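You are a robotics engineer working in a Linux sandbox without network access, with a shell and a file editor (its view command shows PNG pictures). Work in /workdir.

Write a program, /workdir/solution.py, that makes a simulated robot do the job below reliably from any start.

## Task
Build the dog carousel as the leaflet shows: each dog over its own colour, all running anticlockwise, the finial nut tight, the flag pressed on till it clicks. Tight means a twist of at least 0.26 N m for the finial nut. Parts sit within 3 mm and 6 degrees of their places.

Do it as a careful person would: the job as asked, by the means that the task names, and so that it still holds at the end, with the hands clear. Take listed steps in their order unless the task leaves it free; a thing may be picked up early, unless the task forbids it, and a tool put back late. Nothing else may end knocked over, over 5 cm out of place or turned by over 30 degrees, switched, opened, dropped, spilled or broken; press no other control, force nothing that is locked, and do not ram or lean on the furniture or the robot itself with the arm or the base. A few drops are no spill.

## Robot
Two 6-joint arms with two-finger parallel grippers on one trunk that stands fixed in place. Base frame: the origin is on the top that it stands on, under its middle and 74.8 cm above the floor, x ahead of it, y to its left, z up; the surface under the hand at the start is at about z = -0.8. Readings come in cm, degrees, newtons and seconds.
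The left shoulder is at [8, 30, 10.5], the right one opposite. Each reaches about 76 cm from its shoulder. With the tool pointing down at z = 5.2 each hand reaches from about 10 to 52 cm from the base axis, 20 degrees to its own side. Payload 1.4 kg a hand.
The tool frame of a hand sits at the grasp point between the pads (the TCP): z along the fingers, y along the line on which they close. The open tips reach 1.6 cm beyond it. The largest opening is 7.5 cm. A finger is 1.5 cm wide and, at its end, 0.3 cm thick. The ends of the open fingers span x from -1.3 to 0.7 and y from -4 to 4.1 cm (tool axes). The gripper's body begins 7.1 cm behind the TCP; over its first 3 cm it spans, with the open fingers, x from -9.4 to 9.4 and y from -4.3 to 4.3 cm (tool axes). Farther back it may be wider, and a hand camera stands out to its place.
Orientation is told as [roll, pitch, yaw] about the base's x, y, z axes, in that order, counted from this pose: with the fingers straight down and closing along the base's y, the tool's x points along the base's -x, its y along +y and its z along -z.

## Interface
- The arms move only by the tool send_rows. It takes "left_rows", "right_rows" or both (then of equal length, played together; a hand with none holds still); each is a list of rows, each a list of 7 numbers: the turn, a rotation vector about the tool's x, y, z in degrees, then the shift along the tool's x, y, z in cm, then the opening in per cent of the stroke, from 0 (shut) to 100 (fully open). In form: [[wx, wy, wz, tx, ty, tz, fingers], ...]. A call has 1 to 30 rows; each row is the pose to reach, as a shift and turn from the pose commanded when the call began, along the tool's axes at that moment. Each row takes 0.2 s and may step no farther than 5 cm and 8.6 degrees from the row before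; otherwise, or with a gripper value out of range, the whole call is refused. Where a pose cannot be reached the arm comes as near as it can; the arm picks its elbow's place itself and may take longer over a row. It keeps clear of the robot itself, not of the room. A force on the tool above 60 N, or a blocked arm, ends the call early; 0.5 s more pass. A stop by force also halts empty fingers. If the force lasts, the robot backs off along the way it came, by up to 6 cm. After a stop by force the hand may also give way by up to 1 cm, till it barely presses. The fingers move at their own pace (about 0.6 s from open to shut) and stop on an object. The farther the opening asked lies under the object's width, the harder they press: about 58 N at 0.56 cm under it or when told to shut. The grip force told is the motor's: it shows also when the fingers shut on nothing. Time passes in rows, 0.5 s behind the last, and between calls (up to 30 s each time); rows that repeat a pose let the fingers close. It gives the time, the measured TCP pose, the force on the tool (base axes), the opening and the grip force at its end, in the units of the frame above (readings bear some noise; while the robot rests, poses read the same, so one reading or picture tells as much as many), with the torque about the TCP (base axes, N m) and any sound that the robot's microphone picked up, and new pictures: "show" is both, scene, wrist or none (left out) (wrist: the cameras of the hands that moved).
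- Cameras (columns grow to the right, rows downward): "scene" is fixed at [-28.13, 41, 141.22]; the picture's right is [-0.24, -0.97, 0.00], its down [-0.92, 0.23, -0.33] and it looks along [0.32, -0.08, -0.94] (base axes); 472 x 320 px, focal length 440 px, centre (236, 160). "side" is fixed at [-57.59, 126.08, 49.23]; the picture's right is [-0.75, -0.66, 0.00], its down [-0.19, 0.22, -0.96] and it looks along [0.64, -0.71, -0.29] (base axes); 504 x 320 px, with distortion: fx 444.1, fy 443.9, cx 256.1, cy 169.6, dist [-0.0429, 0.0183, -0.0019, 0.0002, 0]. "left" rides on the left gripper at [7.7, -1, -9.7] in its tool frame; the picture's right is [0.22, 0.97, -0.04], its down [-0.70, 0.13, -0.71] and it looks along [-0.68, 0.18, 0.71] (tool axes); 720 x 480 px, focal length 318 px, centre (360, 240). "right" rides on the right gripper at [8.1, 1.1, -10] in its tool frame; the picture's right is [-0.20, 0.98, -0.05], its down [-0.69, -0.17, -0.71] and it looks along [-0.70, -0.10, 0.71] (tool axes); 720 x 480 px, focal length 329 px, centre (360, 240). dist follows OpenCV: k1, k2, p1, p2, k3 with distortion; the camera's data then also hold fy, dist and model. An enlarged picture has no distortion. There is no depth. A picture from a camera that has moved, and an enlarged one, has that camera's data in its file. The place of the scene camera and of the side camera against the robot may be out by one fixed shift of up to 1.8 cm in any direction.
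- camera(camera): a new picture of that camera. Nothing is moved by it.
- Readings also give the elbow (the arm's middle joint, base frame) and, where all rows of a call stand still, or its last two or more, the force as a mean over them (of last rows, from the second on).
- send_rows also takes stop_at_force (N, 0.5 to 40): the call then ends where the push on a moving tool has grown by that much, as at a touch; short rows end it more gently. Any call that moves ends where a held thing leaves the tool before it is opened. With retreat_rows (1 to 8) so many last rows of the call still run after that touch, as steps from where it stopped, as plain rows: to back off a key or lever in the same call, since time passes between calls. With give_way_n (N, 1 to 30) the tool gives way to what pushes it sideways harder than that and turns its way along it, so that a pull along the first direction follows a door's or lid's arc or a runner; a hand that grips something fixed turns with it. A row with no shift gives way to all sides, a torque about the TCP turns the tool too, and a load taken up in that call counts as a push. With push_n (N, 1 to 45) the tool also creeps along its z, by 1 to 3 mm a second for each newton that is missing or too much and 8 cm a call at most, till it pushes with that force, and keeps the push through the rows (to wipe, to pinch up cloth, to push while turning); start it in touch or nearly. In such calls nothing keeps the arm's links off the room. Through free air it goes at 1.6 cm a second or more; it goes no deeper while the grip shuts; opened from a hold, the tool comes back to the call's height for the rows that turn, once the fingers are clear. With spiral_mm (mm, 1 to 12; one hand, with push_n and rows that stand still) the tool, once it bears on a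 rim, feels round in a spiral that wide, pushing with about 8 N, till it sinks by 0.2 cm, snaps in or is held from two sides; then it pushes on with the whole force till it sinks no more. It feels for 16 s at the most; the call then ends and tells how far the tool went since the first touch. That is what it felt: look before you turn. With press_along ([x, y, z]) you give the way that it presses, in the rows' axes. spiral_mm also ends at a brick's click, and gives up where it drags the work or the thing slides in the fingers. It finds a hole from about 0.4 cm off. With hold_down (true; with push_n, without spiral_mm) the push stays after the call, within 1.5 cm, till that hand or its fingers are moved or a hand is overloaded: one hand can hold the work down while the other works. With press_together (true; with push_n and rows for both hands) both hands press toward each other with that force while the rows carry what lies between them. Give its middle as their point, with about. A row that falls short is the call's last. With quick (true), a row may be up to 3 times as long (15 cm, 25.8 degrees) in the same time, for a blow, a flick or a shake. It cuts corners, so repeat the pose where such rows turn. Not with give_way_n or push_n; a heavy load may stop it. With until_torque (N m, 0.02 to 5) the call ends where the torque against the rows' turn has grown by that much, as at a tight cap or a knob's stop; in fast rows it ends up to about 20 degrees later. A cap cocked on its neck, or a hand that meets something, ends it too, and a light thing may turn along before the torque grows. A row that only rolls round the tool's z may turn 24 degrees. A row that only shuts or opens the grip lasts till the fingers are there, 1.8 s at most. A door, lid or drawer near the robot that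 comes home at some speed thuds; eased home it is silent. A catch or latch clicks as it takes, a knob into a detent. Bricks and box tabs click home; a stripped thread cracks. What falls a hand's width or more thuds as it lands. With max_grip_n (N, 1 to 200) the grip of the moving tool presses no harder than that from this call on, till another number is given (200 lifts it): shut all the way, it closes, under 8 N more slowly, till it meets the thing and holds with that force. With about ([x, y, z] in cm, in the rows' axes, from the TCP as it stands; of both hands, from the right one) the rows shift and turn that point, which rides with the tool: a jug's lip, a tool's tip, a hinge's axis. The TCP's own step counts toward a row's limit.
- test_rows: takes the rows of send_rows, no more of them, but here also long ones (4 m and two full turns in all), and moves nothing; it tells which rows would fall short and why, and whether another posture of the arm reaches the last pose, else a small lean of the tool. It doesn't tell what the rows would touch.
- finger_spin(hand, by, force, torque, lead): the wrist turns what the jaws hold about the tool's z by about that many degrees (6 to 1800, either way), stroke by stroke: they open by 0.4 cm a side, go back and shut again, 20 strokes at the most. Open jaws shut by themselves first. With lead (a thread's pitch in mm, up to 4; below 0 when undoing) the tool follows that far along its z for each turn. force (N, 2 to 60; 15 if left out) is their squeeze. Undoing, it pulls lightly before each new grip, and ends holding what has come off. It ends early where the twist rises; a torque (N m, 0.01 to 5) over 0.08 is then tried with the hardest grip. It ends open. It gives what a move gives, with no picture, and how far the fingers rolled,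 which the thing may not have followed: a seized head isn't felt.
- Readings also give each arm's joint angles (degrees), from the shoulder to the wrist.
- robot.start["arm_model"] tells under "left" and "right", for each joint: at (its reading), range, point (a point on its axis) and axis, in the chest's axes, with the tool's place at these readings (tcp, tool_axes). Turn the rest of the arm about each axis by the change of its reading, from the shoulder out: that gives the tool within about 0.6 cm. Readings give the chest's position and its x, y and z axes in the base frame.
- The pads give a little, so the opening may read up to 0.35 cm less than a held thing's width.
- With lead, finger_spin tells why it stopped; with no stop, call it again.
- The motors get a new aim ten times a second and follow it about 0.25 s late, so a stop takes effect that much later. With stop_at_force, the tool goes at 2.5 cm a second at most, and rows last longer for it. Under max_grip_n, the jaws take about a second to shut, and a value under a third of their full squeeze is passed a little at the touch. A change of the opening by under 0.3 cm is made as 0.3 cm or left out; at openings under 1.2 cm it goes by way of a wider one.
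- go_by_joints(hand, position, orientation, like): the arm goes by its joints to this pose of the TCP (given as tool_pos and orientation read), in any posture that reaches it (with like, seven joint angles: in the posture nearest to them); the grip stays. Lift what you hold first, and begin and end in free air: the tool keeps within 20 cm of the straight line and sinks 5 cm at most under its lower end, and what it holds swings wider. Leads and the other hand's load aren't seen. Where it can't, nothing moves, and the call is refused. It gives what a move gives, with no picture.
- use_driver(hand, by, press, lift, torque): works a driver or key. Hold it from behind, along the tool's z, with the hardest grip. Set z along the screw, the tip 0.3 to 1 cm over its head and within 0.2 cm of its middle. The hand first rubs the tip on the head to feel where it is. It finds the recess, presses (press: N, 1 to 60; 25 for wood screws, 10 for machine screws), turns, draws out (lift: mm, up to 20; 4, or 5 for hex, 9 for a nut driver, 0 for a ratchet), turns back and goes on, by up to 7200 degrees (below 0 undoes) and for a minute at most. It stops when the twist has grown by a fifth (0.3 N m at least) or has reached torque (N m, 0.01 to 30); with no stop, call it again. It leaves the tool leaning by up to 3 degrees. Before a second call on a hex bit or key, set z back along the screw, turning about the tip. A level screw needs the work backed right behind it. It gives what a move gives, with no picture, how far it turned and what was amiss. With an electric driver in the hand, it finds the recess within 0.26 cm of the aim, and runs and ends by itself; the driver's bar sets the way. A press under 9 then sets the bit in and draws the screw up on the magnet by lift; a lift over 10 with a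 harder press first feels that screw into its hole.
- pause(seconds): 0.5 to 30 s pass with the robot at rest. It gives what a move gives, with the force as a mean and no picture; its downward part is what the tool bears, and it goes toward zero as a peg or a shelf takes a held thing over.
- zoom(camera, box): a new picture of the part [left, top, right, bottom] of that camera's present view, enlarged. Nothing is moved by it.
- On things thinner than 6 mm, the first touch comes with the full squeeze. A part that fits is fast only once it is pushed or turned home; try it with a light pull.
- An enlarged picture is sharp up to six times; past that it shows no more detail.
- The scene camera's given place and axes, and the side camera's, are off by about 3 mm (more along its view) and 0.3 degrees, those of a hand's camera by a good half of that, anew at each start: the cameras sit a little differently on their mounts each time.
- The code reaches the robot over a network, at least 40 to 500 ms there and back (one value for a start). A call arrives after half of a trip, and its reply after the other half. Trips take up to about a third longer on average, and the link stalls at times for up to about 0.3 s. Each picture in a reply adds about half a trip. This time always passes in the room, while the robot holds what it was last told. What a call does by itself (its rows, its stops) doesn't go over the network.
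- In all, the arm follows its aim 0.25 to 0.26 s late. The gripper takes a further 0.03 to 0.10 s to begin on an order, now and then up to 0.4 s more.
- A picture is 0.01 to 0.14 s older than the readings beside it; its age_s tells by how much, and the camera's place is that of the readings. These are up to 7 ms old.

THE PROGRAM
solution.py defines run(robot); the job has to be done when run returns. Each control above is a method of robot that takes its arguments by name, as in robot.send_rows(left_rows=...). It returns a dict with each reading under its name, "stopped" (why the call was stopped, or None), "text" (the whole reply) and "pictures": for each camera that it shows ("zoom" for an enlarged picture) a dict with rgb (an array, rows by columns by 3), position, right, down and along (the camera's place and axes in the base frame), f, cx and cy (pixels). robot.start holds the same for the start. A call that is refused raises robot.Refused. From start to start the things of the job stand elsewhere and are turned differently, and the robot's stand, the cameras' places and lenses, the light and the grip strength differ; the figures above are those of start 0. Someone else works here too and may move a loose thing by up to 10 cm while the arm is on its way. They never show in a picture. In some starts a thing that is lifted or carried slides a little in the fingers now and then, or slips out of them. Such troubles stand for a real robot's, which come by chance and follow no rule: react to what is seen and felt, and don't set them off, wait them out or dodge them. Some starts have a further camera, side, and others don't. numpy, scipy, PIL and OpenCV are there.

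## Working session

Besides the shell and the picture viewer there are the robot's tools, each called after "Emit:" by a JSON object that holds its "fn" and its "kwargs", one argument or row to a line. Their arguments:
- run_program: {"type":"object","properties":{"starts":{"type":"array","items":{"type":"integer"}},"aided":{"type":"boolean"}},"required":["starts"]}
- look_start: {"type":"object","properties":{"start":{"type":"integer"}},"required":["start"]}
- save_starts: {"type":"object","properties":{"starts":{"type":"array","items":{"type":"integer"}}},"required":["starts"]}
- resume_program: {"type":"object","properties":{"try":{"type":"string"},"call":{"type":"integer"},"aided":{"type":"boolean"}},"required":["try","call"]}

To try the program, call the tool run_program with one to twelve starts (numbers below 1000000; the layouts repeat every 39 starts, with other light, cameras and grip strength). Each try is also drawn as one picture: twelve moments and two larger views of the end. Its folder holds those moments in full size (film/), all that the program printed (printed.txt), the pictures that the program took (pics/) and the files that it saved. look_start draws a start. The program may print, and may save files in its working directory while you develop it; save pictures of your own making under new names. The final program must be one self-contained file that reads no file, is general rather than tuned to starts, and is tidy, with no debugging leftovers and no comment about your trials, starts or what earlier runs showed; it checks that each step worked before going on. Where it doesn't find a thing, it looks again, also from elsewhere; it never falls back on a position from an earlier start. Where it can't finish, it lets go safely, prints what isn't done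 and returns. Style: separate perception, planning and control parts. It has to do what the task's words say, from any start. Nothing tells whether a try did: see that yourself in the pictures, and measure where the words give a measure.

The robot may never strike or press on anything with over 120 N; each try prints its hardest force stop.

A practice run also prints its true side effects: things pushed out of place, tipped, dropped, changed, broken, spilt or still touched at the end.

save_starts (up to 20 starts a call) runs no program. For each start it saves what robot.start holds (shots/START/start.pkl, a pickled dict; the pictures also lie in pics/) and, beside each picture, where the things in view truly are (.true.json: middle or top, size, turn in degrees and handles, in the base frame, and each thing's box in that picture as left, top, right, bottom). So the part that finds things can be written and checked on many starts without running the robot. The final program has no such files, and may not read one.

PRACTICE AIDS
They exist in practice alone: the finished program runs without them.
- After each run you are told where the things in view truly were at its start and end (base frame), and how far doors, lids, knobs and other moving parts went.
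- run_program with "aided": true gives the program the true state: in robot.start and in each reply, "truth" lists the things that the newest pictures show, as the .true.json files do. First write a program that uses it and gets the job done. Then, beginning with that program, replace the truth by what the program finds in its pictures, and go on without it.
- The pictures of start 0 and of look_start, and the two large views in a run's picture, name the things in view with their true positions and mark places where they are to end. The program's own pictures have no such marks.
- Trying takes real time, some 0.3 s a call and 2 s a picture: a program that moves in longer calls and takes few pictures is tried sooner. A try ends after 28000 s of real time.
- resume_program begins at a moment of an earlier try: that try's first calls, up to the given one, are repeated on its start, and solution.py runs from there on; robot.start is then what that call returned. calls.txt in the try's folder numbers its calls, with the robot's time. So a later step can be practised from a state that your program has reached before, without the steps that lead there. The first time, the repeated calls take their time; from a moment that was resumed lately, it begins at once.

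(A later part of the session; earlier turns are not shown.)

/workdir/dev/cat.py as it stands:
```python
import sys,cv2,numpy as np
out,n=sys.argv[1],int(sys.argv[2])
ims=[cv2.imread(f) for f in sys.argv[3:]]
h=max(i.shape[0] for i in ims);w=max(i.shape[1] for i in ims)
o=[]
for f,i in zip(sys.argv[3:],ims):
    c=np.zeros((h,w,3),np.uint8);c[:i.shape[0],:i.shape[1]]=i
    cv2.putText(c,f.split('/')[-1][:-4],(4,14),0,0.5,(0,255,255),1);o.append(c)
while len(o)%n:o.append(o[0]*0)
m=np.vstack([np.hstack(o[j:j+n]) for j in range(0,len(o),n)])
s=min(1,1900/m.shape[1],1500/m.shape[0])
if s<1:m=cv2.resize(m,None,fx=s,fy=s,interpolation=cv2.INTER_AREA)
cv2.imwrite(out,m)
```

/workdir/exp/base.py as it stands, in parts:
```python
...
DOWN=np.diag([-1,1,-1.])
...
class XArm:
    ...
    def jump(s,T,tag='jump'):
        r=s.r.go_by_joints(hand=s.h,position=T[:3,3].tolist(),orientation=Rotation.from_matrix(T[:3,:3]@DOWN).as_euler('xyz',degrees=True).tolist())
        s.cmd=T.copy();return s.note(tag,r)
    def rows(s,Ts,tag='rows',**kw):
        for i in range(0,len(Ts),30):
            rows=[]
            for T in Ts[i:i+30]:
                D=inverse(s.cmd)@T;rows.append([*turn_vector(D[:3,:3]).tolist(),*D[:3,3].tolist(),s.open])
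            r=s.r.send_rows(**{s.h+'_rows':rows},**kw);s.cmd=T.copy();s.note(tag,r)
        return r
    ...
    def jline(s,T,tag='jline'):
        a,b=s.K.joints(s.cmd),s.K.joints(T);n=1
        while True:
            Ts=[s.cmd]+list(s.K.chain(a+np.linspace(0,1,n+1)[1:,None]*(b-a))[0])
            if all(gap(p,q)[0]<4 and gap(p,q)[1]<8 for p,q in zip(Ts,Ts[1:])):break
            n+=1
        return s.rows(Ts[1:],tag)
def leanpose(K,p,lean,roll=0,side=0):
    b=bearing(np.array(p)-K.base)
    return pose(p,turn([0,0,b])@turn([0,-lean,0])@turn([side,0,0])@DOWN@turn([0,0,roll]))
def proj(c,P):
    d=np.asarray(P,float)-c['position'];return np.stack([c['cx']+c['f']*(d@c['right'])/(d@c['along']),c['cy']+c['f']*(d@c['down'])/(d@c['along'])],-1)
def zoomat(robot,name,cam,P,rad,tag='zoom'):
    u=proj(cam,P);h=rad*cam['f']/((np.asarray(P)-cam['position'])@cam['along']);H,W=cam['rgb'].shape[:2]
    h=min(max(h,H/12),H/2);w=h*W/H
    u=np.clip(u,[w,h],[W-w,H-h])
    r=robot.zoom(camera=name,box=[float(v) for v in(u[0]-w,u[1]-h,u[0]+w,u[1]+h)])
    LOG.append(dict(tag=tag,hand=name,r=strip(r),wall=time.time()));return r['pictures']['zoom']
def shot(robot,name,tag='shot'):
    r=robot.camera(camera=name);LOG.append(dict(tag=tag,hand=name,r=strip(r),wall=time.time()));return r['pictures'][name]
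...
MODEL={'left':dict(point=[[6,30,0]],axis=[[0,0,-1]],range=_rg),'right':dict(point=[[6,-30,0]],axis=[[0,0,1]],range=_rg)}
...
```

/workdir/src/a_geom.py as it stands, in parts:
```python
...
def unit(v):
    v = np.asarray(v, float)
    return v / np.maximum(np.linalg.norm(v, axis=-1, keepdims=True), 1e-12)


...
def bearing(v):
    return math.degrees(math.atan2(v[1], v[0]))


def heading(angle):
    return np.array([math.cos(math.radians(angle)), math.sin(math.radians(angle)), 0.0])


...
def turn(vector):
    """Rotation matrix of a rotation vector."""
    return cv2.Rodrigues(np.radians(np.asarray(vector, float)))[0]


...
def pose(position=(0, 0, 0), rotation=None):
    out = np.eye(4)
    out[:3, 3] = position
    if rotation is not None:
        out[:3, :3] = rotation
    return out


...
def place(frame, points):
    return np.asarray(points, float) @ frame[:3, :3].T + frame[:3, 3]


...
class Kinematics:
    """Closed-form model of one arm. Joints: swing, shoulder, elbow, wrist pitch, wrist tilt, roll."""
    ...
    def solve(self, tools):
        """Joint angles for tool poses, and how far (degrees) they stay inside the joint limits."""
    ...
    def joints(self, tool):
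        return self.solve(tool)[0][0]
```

```bash
cd /workdir; cat > dev/t2.py <<'E'
exec(open('src/a_geom.py').read());exec(open('exp/base.py').read())
np.set_printoptions(precision=2,suppress=True,linewidth=200)
import sys
K=Kinematics(MODEL['left'])
for d in sys.argv[1:]:
    L=pickle.load(open(f'runs/{d}/log.pkl','rb'))
    for i,e in enumerate(L):
        if 'cmd' not in e or (i%2 and 3<i<60): continue
        r=e['r'];T=pose(r['left_tool_pos'],Rotation.from_euler('xyz',r['left_orientation'],degrees=True).as_matrix()@DOWN)
        q=K.joints(e['cmd'])
        print(e['tag'],f'{q[5]:.2f}',K.joints(T)-q,np.array(r['left_force']),np.array(r['left_torque']))
E
python3 dev/t2.py 006_start2 ; python3 dev/t2.py 006_start31 | cut -c1-55
```

```text
jump -0.00 [ 0.15 -0.07  0.05  0.22  0.01  0.01] [ 3.1 -0.7  4.4] [-0.05  0.08  0.04]
pause -0.00 [ 0.15  0.03 -0.1   0.37  0.01  0.01] [ 1.6 -0.7  1.7] [0.02 0.08 0.04]
step 0.15 [ 0.02 -0.13 -0.22  0.2  -0.13 -0.12] [-0.2 -0.6  1.5] [0.   0.05 0.02]
step 0.30 [-0.03 -0.29 -0.17 -0.04 -0.28 -0.27] [-2.  -0.6 -1.6] [-0.01 -0.03 -0.01]
step 0.45 [-0.   -0.43 -0.28 -0.24 -0.23 -0.28] [-0.2  0.7  1. ] [-0.04 -0.03 -0.1 ]
step 0.75 [-0.37 -0.52 -0.11 -0.41 -0.41 -0.38] [1.3 0.2 3.5] [ 0.1  -0.04 -0.07]
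step 1.05 [-0.35 -0.33 -0.36 -0.25 -0.29 -0.49] [-1.6  0.2  1. ] [ 0.02 -0.03 -0.02]
step 1.35 [-0.28 -0.33 -0.3  -0.31 -0.35 -0.39] [-0.3  0.7  1.5] [ 0.03 -0.03 -0.02]
step 1.65 [-0.43 -0.46 -0.36 -0.22 -0.44 -0.47] [-1.1  0.9 -0.5] [ 0.06 -0.06 -0.04]
step 1.95 [-0.45 -0.67 -0.21 -0.55 -0.55 -0.43] [0.3 1.6 2.4] [-0.02 -0.01 -0.04]
step 1.95 [-0.27 -0.03 -0.27  0.09 -0.29 -0.25] [2.7 0.7 2.2] [0.02 0.04 0.01]
step 1.65 [-0.07  0.29  0.02  0.27 -0.04 -0.04] [-1.7  0.2 -1.9] [-0.01 -0.02  0.  ]
step 1.35 [0.05 0.49 0.34 0.15 0.28 0.26] [-0.8 -0.8 -3.2] [0.  0.  0.1]
step 1.05 [0.35 0.82 0.47 0.5  0.49 0.39] [ 0.3 -0.9 -1.6] [-0.02  0.06  0.07]
step 0.75 [0.23 0.61 0.39 0.46 0.25 0.39] [4.9 0.4 3.5] [-0.09  0.07  0.04]
step 0.45 [0.15 0.57 0.52 0.56 0.21 0.28] [ 0.6 -1.4  0.2] [0.   0.1  0.06]
step 0.15 [0.2  0.61 0.61 0.43 0.33 0.28] [ 1.1 -1.2 -1.7] [-0.04  0.06  0.04]
step -0.15 [0.18 0.69 0.56 0.4  0.15 0.14] [4.3 2.5 2.2] [-0.04  0.08 -0.08]
step -0.45 [0.3  0.81 0.27 0.47 0.35 0.3 ] [-3.  -1.7 -5.2] [0.   0.04 0.  ]
step -0.75 [ 0.02  0.95  0.3   0.71 -0.03  0.21] [3.6 1.  0. ] [-0.03  0.06 -0.02]
step -1.05 [0.05 0.53 0.37 0.45 0.21 0.06] [-0.4 -1.6 -2.5] [0.06 0.02 0.06]
step -1.35 [0.19 0.65 0.41 0.6  0.4  0.24] [ 2.2 -1.4 -2.5] [ 0.04 -0.02  0.07]
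step -1.35 [0.03 0.6  0.03 0.53 0.03 0.04] [ 1.1  0.2 -0.7] [-0.02  0.03  0.03]
step -1.05 [-0.1   0.22 -0.12  0.17 -0.12 -0.2 ] [2.3 1.6 2.7] [-0.02  0.01 -0.01]
step -0.75 [-0.23 -0.05 -0.45  0.06 -0.09 -0.21] [-0.2  0.9  1.6] [ 0.04  0.   -0.05]
step -0.45 [-0.23 -0.28 -0.13 -0.24 -0.4  -0.28] [-4.2 -1.7 -3.8] [ 0.13 -0.05 -0.06]
step -0.15 [-0.23 -0.43 -0.29 -0.13 -0.21 -0.34] [-1.3  1.7  1.1] [-0.05  0.04 -0.03]
step 0.15 [-0.28 -0.5  -0.29 -0.36 -0.41 -0.37] [-1.6  0.2 -1.1] [ 0.   -0.08 -0.02]
step 0.45 [-0.08 -0.52 -0.3  -0.23 -0.1  -0.09] [2.6 1.2 3.5] [-0.09  0.01 -0.03]
step 0.75 [-0.45 -0.54 -0.25 -0.36 -0.55 -0.45] [-1.4  1.1  0.3] [ 0.02 -0.06 -0.02]
step 1.05 [-0.44 -0.52 -0.19 -0.44 -0.48 -0.48] [-1.1  0.2 -0.9] [ 0.   -0.07 -0.04]
step 1.35 [-0.38 -0.79 -0.09 -0.36 -0.35 -0.39] [0.6 0.3 1.1] [-0.06  0.01 -0.06]
jump -0.00 [ 0.38  0.17 -1.01  0.65  0.26  0.37] [ 1.7 
pause -0.00 [ 0.32  0.16 -1.01  0.65  0.22  0.31] [ 0.1
step 0.15 [ 0.16  0.06 -0.18  0.57  0.06  0.16] [-1.3 -
step 0.30 [-0.04 -0.1  -0.25  0.35 -0.12 -0.03] [-0.1 -
step 0.45 [-0.1  -0.25 -0.38  0.18 -0.22 -0.11] [ 1.5 -
step 0.75 [-0.16 -0.45 -0.05 -0.15 -0.38 -0.04] [-1.1 -
step 1.05 [-0.04 -0.58 -0.31 -0.35 -0.06 -0.15] [1.  1.
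step 1.35 [-0.32 -0.37 -0.26 -0.51 -0.27 -0.42] [-3.7  
step 1.65 [-0.23 -0.71 -0.03 -0.8  -0.47 -0.38] [0.5 0.
step 1.95 [-0.14 -0.48 -0.14 -0.4  -0.31 -0.16] [0.8 1.
step 1.95 [ 0.03 -0.17 -0.07 -0.27 -0.29 -0.09] [-0.5  
step 1.65 [ 0.09  0.04  0.32 -0.07 -0.01  0.18] [ 0.3 -
step 1.35 [0.35 0.33 0.34 0.11 0.29 0.43] [-3.5 -0.5 -3
step 1.05 [0.37 0.51 0.34 0.33 0.51 0.23] [ 2.5 -1.3  0
step 0.75 [0.23 0.81 0.52 0.53 0.34 0.23] [ 0.4 -0.6 -2
step 0.45 [0.27 0.85 0.23 0.58 0.32 0.3 ] [ 0.2 -1.8 -0
step 0.15 [0.09 0.8  0.23 0.62 0.12 0.27] [-3.2 -0.7 -3
step -0.15 [0.33 0.83 0.04 0.78 0.47 0.18] [2.3 1.  0.3
step -0.45 [ 0.4   0.98 -0.26  0.74  0.5   0.38] [4.6 0
step -0.75 [ 0.41  0.68 -0.02  0.5   0.53  0.44] [ 1.3 
step -1.05 [0.65 0.71 0.28 0.66 0.65 0.38] [ 0.4 -1.6 -
step -1.35 [0.41 0.51 0.58 0.87 0.54 0.41] [ 4.  -0.7  
step -1.35 [0.35 0.33 0.34 0.5  0.27 0.22] [-2.1 -1.3 -
step -1.05 [ 0.07  0.    0.03  0.13 -0.12 -0.07] [-4.3 
step -0.75 [-0.01 -0.28 -0.16 -0.2  -0.16 -0.04] [0.5 1
step -0.45 [-0.02 -0.18 -0.4  -0.46 -0.04 -0.19] [-0.4 
step -0.15 [-0.2  -0.27 -0.32 -0.66 -0.34 -0.24] [2.6 3
step 0.15 [-0.17 -0.13 -0.26 -0.46 -0.62 -0.11] [-3.  -
step 0.45 [-0.19 -0.08 -0.07 -0.29 -0.53 -0.27] [-4.  -
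step 0.75 [-0.02 -0.29 -0.13 -0.33 -0.17 -0.17] [-4.2 -
step 1.05 [-0.37 -0.39 -0.37 -0.38 -0.38 -0.17] [-1.2  
step 1.35 [-0.31 -0.07 -0.42 -0.15 -0.53 -0.5 ] [-2.8  
```

```bash
cd /workdir; cat > exp/e1.py <<'E'
def main(robot):
    A=XArm(robot,'left');K=A.K
    A.jump(leanpose(K,[38,38,22],35))
    sc=robot.start['pictures']['scene']
    A.jline(leanpose(K,[42,30,36],90))
    for roll in (0,45,90,-90):
        T=leanpose(K,[38,-2,36],90,roll)
        A.jline(T,'show')
        zoomat(robot,'scene',sc,place(T,[-2,0,-11]),16,'grip')
        zoomat(robot,'scene',sc,place(T,[-2,0,-3]),6,'grip')
    A.open=0
    for roll in (-90,0):
        T=leanpose(K,[38,-2,36],90,roll)
        A.jline(T,'show');A.rows([T]*3,'show')
        zoomat(robot,'scene',sc,place(T,[-2,0,-11]),16,'grip')
        zoomat(robot,'scene',sc,place(T,[-2,0,-3]),6,'grip')
    r=robot.camera(camera='left');print(r.keys(),r['text'])
    rng=np.random.default_rng(0)
    d=np.array(robot.start['truth'][0]['centre']);d[2]=0
    n=0
    while n<24:
        p=d+[rng.uniform(-8,5),rng.uniform(-6,8),rng.uniform(23,28)]
        T=leanpose(K,p,rng.uniform(10,35),rng.uniform(-110,110),rng.uniform(-50,50))
        if K.solve(T)[1][0]<2 or place(T,[8,-1,-10])[2]<26: continue
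        A.jline(T,'cal');shot(robot,'left','calpic');n+=1
E
cat src/a_geom.py exp/base.py exp/e1.py > solution.py
```

```text
(no output)
```

Emit:
{"fn": "run_program", "kwargs": {
  "starts": [2],
  "aided": true
}}

```text
start 2: the program ran to its end; ended at 96 s after 71 calls; force stops 0; side effects: none; picture: runs/007_start2/film.png
truly, at the start (base frame, cm): carousel deck middle [31.5, 4.7, 8.7], turned 96.0 degrees; column foot middle [9.4, 10.2, -0.4], turned 53.0 degrees; carousel column middle [21.4, 38.2, 3.9], turned -102.0 degrees; carousel ceiling middle [32.6, -16.2, 0.7], turned -75.0 degrees; striped carousel roof middle [42.6, 25.2, 1.6], turned -79.0 degrees; carousel pole middle [22.1, 21.7, 5.5], turned 140.0 degrees; red card dog middle [19.7, -5.4, 0.6], turned 1.0 degrees; carousel pole middle [21.5, 18.0, 5.5], turned -18.0 degrees; orange card dog middle [29.2, 24.9, 0.6], turned 129.0 degrees; carousel pole middle [20.8, 14.3, 5.5], turned -163.0 degrees; yellow card dog middle [13.5, 4.4, 0.6], turned 61.0 degrees; carousel pole middle [25.8, 21.1, 5.5], turned -177.0 degrees; green card dog middle [46.1, -6.5, 0.6], turned 165.0 degrees; carousel pole middle [25.2, 17.4, 5.5], turned -66.0 degrees; blue card dog middle [20.4, -16.0, 0.6], turned 107.0 degrees; carousel pole middle [24.5, 13.7, 5.5], turned 118.0 degrees
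truly, at the end (base frame, cm): carousel deck middle [31.5, 4.7, 8.7], turned 96.0 degrees; column foot middle [9.4, 10.2, -0.4], turned 53.0 degrees; carousel column middle [21.4, 38.2, 3.9], turned -102.0 degrees; carousel ceiling middle [32.6, -16.2, 0.7], turned -75.0 degrees; striped carousel roof middle [42.6, 25.2, 1.6], turned -79.0 degrees; carousel pole middle [22.1, 21.7, 5.5], turned 140.0 degrees; red card dog middle [19.7, -5.4, 0.6], turned 1.0 degrees; carousel pole middle [21.5, 18.0, 5.5], turned -18.0 degrees; orange card dog middle [29.2, 24.9, 0.6], turned 129.0 degrees; carousel pole middle [20.8, 14.3, 5.5], turned -163.0 degrees; yellow card dog middle [13.5, 4.4, 0.6], turned 61.0 degrees; carousel pole middle [25.8, 21.1, 5.5], turned -177.0 degrees; green card dog middle [46.1, -6.5, 0.6], turned 165.0 degrees; carousel pole middle [25.2, 17.4, 5.5], turned -66.0 degrees; blue card dog middle [20.4, -16.0, 0.6], turned 107.0 degrees; carousel pole middle [24.5, 13.7, 5.5], turned 118.0 degrees
dict_keys(['stopped', 'text', 'taken', 'truth', 'pictures']) taken
wall 57.16052436828613
```

```bash
cd /workdir; d=$(ls -d runs/* | tail -1); python3 dev/cat.py v/a.png 4 $d/pics/*zoom.png
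```

```text
(no output)
```

View /workdir/v/a.png

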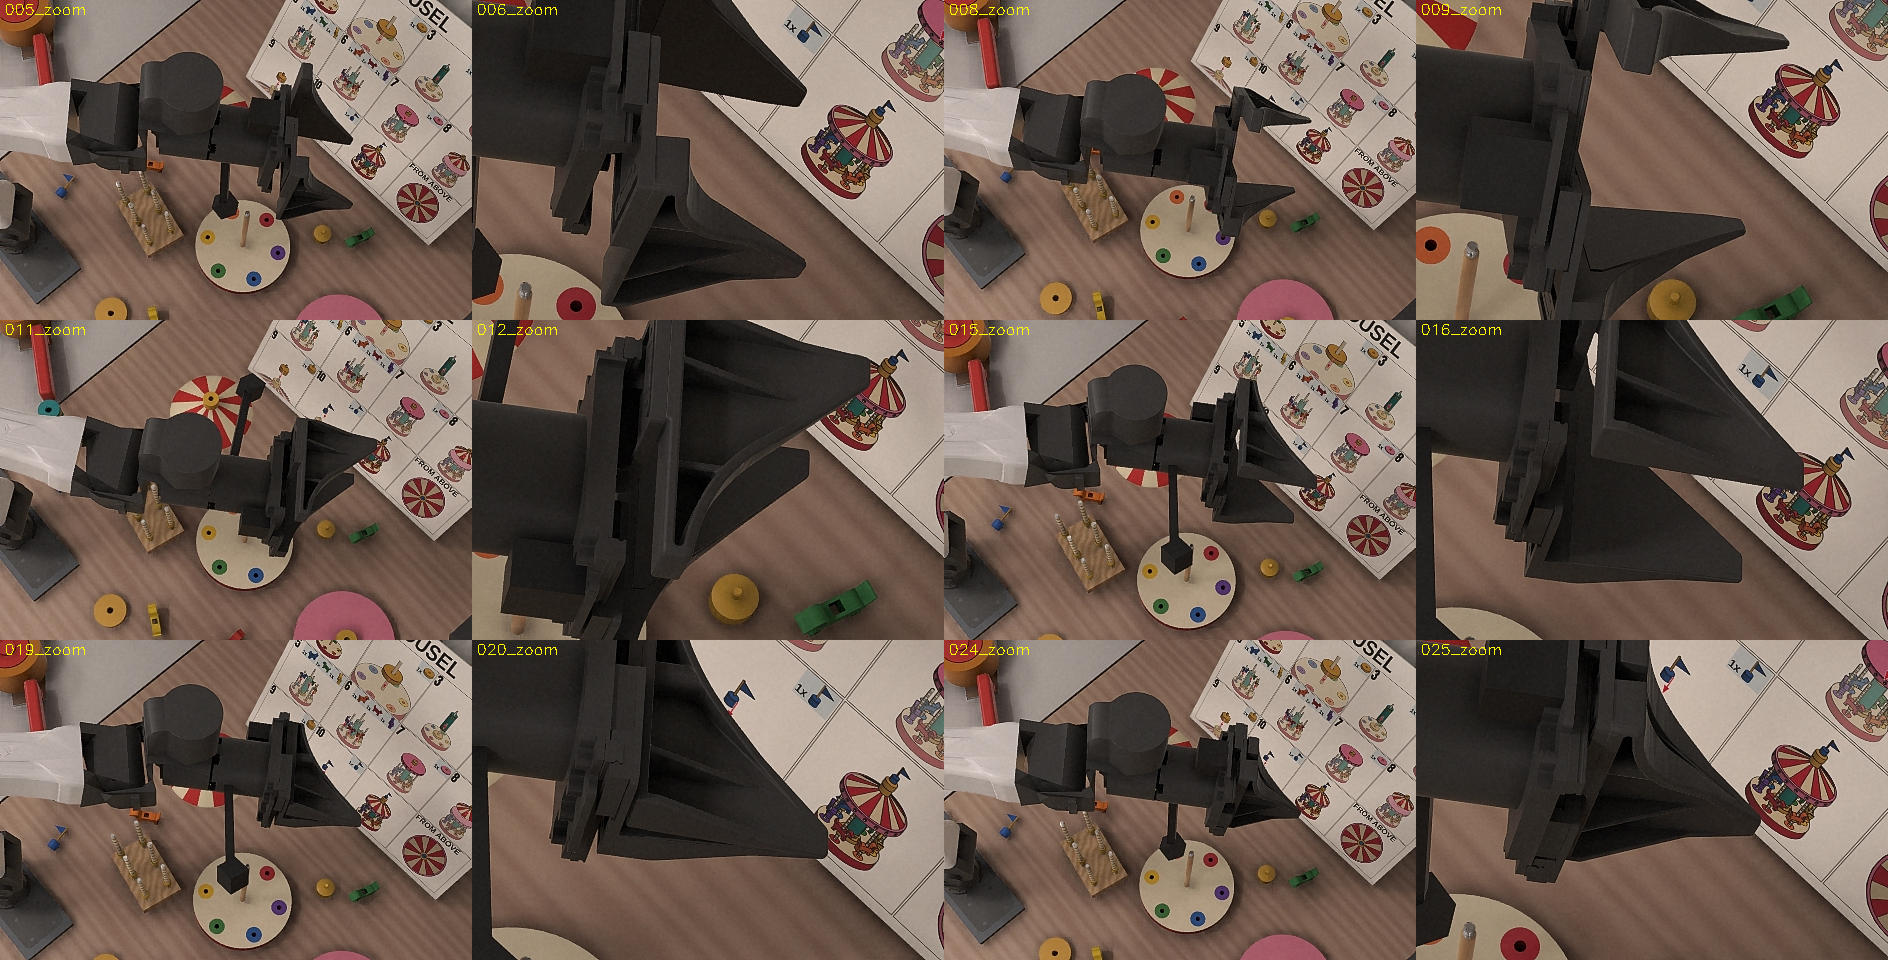

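```bash
cd /workdir; d=runs/007_start2; python3 dev/cat.py v/a.png 5 $(ls $d/pics/*left.png | tail -25)
```

```text
(no output)
```

View /workdir/v/a.png

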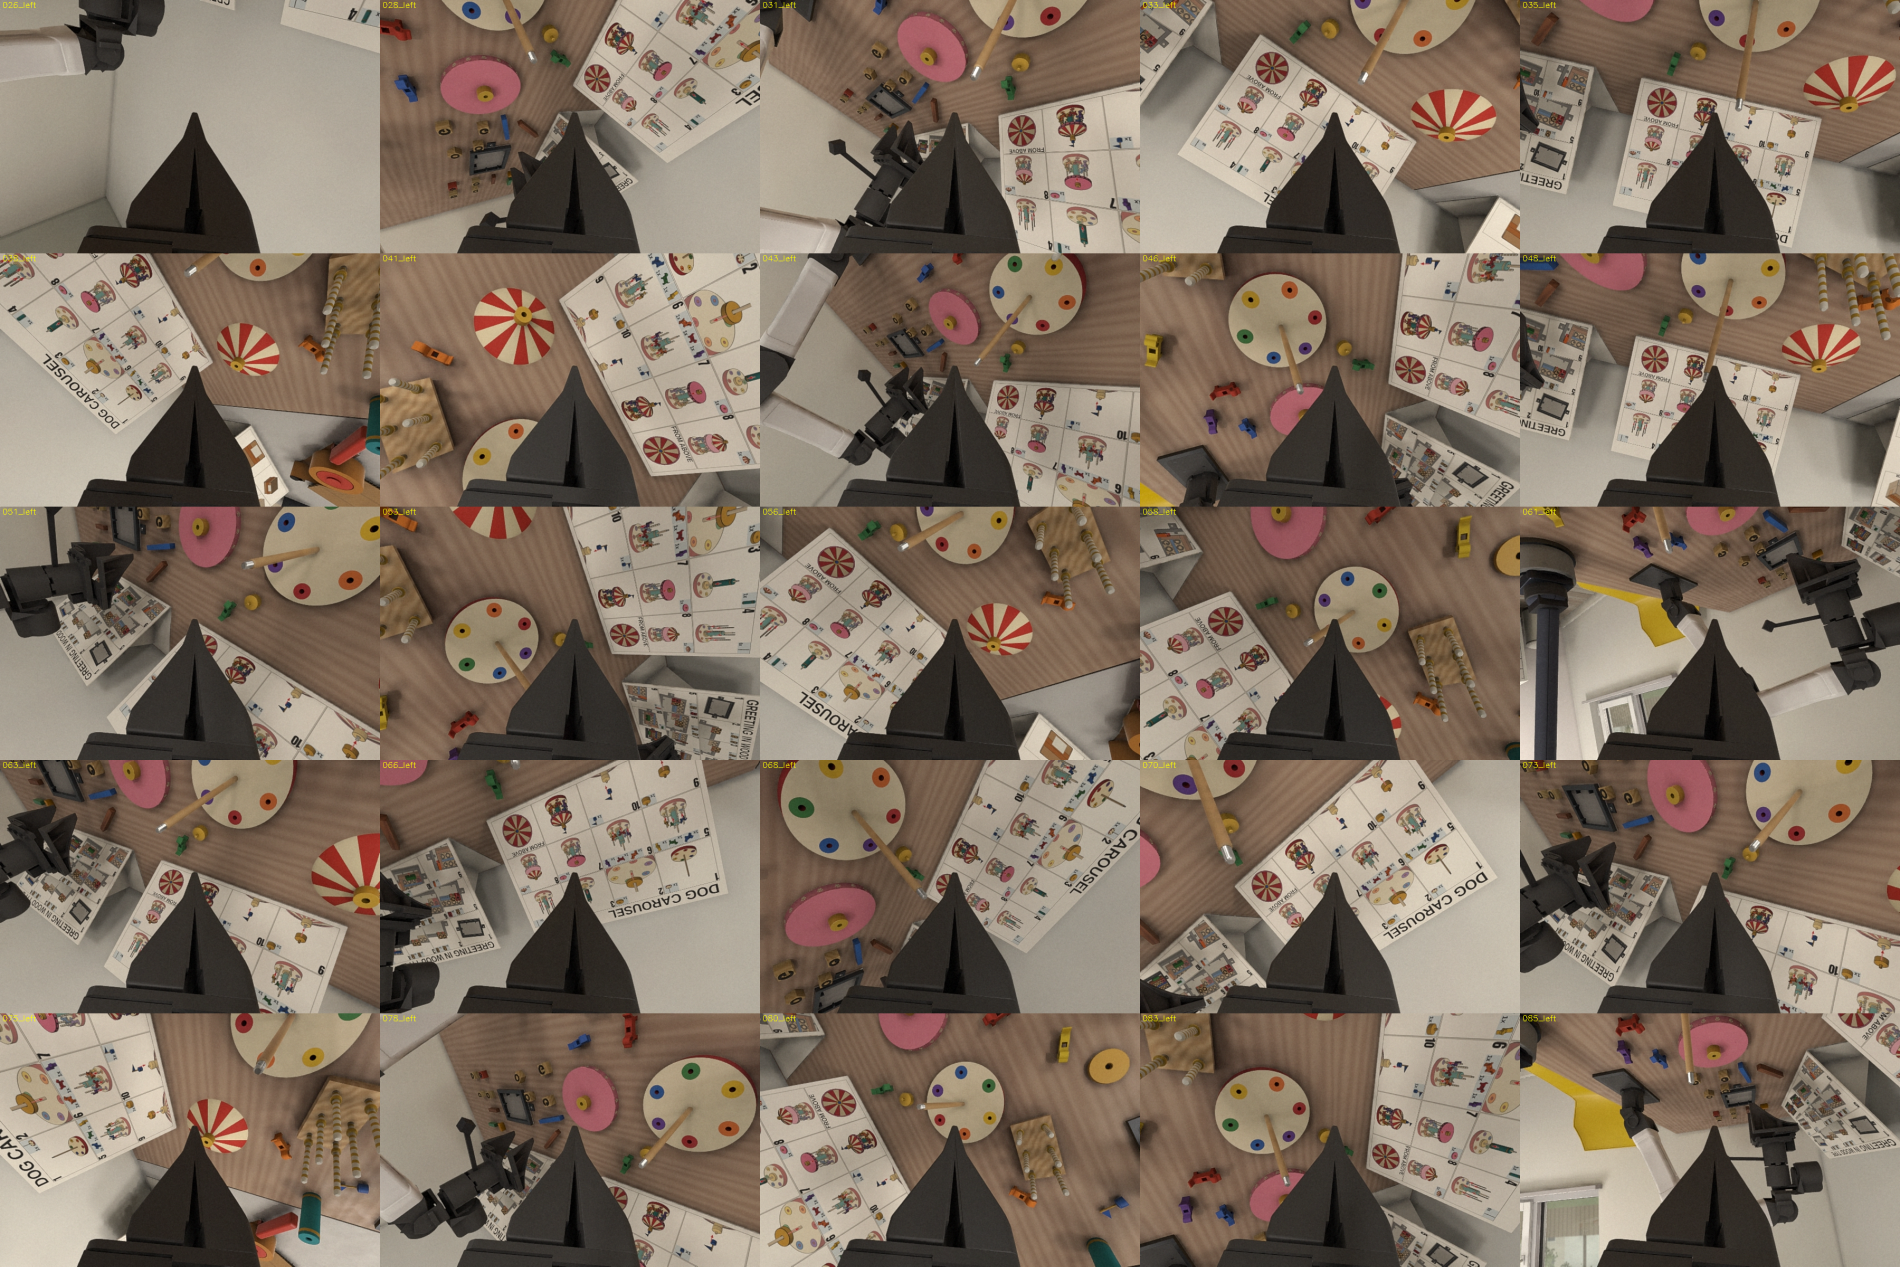

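```bash
cd /workdir; cat > exp/e2.py <<'E'
def main(robot):
    A=XArm(robot,'left');K=A.K
    A.jump(leanpose(K,[38,38,22],35))
    sc=robot.start['pictures']['scene']
    A.jline(leanpose(K,[42,30,36],90))
    p=np.array([36,3,38.])
    for op,roll,c in ((100,0,[-4,0,-7]),(0,0,[-4,0,-7]),(0,90,[-2,0,-8]),(0,-90,[-2,0,-8])):
        A.open=op
        v=unit(p-sc['position']);z=heading(bearing(p-K.base));z=unit(z-(z@v)*v)
        T=pose(p,np.stack([v,np.cross(z,v),z],1)@turn([0,0,roll]))@pose(-np.array(c))
        print(K.solve(T))
        A.jline(T,'show');A.rows([T]*3,'show')
        zoomat(robot,'scene',sc,place(T,[-2,0,-14]),17,'grip')
        zoomat(robot,'scene',sc,place(T,[-3,0,-5]),8,'grip')
E
cat src/a_geom.py exp/base.py exp/e2.py > solution.py
cat > dev/t3.py <<'E'
exec(open('src/a_geom.py').read());exec(open('exp/base.py').read())
import sys,glob
L=pickle.load(open(sorted(glob.glob('runs/*'))[-1]+'/log.pkl','rb'))
ims=[];k=0
for e in L:
    r=e['r']
    if 'cmd' in e: T=pose(r['left_tool_pos'],Rotation.from_euler('xyz',r['left_orientation'],degrees=True).as_matrix()@DOWN)
    if e['tag']=='grip':
        c=r['pictures']['zoom'];S=26
        zz,aa=np.meshgrid(np.arange(-32*S,4*S)/S,np.arange(-15*S,11*S)/S)
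        P=np.stack([0*aa-3,aa,zz],-1) if k<4 else np.stack([aa,0*aa,zz],-1)
        u=proj(c,place(T,P)).astype(np.float32)-.5
        im=cv2.remap(c['rgb'][...,::-1].copy(),u[...,0],u[...,1],cv2.INTER_LINEAR)
        im=(255*(im/255.)**.6).astype(np.uint8)
        if k%2==0: base=im
        else:
            m=cv2.erode((im.max(2)>0).astype(np.uint8),np.ones((5,5)))>0;base[m]=im[m]
            for z in range(-32,4,2):
                for a in range(-14,11,2): cv2.circle(base,((z+32)*S,(a+15)*S),2 if a and z else 3,(0,255,0) if a and z else (0,0,255),-1)
                cv2.putText(base,str(z),((z+32)*S-10,12),0,.45,(0,255,255),1)
            for a in range(-14,11,2): cv2.putText(base,str(a),(0,(a+15)*S+4),0,.45,(0,255,255),1)
            ims.append(base)
        k+=1
cv2.imwrite('v/a.png',np.vstack([np.hstack(ims[:2]),np.hstack(ims[2:])]))
E
```

```text
(no output)
```

Emit:
{"fn": "run_program", "kwargs": {
  "starts": [2],
  "aided": true
}}

```text
start 2: the program ran to its end; ended at 21 s after 18 calls; force stops 0; side effects: none; picture: runs/008_start2/film.png
truly, at the start (base frame, cm): carousel deck middle [31.5, 4.7, 8.7], turned 96.0 degrees; column foot middle [9.4, 10.2, -0.4], turned 53.0 degrees; carousel column middle [21.4, 38.2, 3.9], turned -102.0 degrees; carousel ceiling middle [32.6, -16.2, 0.7], turned -75.0 degrees; striped carousel roof middle [42.6, 25.2, 1.6], turned -79.0 degrees; carousel pole middle [22.1, 21.7, 5.5], turned 140.0 degrees; red card dog middle [19.7, -5.4, 0.6], turned 1.0 degrees; carousel pole middle [21.5, 18.0, 5.5], turned -18.0 degrees; orange card dog middle [29.2, 24.9, 0.6], turned 129.0 degrees; carousel pole middle [20.8, 14.3, 5.5], turned -163.0 degrees; yellow card dog middle [13.5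, 4.4, 0.6], turned 61.0 degrees; carousel pole middle [25.8, 21.1, 5.5], turned -177.0 degrees; green card dog middle [46.1, -6.5, 0.6], turned 165.0 degrees; carousel pole middle [25.2, 17.4, 5.5], turned -66.0 degrees; blue card dog middle [20.4, -16.0, 0.6], turned 107.0 degrees; carousel pole middle [24.5, 13.7, 5.5], turned 118.0 degrees
truly, at the end (base frame, cm): carousel deck middle [31.5, 4.7, 8.7], turned 96.0 degrees; column foot middle [9.4, 10.2, -0.4], turned 53.0 degrees; carousel column middle [21.4, 38.2, 3.9], turned -102.0 degrees; carousel ceiling middle [32.6, -16.2, 0.7], turned -75.0 degrees; striped carousel roof middle [42.6, 25.2, 1.6], turned -79.0 degrees; carousel pole middle [22.1, 21.7, 5.5], turned 140.0 degrees; red card dog middle [19.7, -5.4, 0.6], turned 1.0 degrees; carousel pole middle [21.5, 18.0, 5.5], turned -18.0 degrees; orange card dog middle [29.2, 24.9, 0.6], turned 129.0 degrees; carousel pole middle [20.8, 14.3, 5.5], turned -163.0 degrees; yellow card dog middle [13.5, 4.4, 0.6], turned 61.0 degrees; carousel pole middle [25.8, 21.1, 5.5], turned -177.0 degrees; green card dog middle [46.1, -6.5, 0.6], turned 165.0 degrees; carousel pole middle [25.2, 17.4, 5.5], turned -66.0 degrees; blue card dog middle [20.4, -16.0, 0.6], turned 107.0 degrees; carousel pole middle [24.5, 13.7, 5.5], turned 118.0 degrees
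(array([[ 41.39430896,  -8.31917576, 112.48123577, -20.63503855,
         86.56185652, -23.60264807]]), array([62.51876423]))
(array([[ 41.39430896,  -8.31917576, 112.48123577, -20.63503855,
         86.56185652, -23.60264807]]), array([62.51876423]))
(array([[  45.16698822,   -5.83665323,  113.08943427,  -23.71415465,
          90.3105457 , -114.0276625 ]]), array([3.9723375]))
(array([[ 37.26897236,  -5.80146269, 108.66701164, -19.38338026,
         82.46297776,  66.86607325]]), array([51.13392675]))
wall 10.698293685913086
```

```bash
cd /workdir; python3 dev/t3.py
```

```text
(no output)
```

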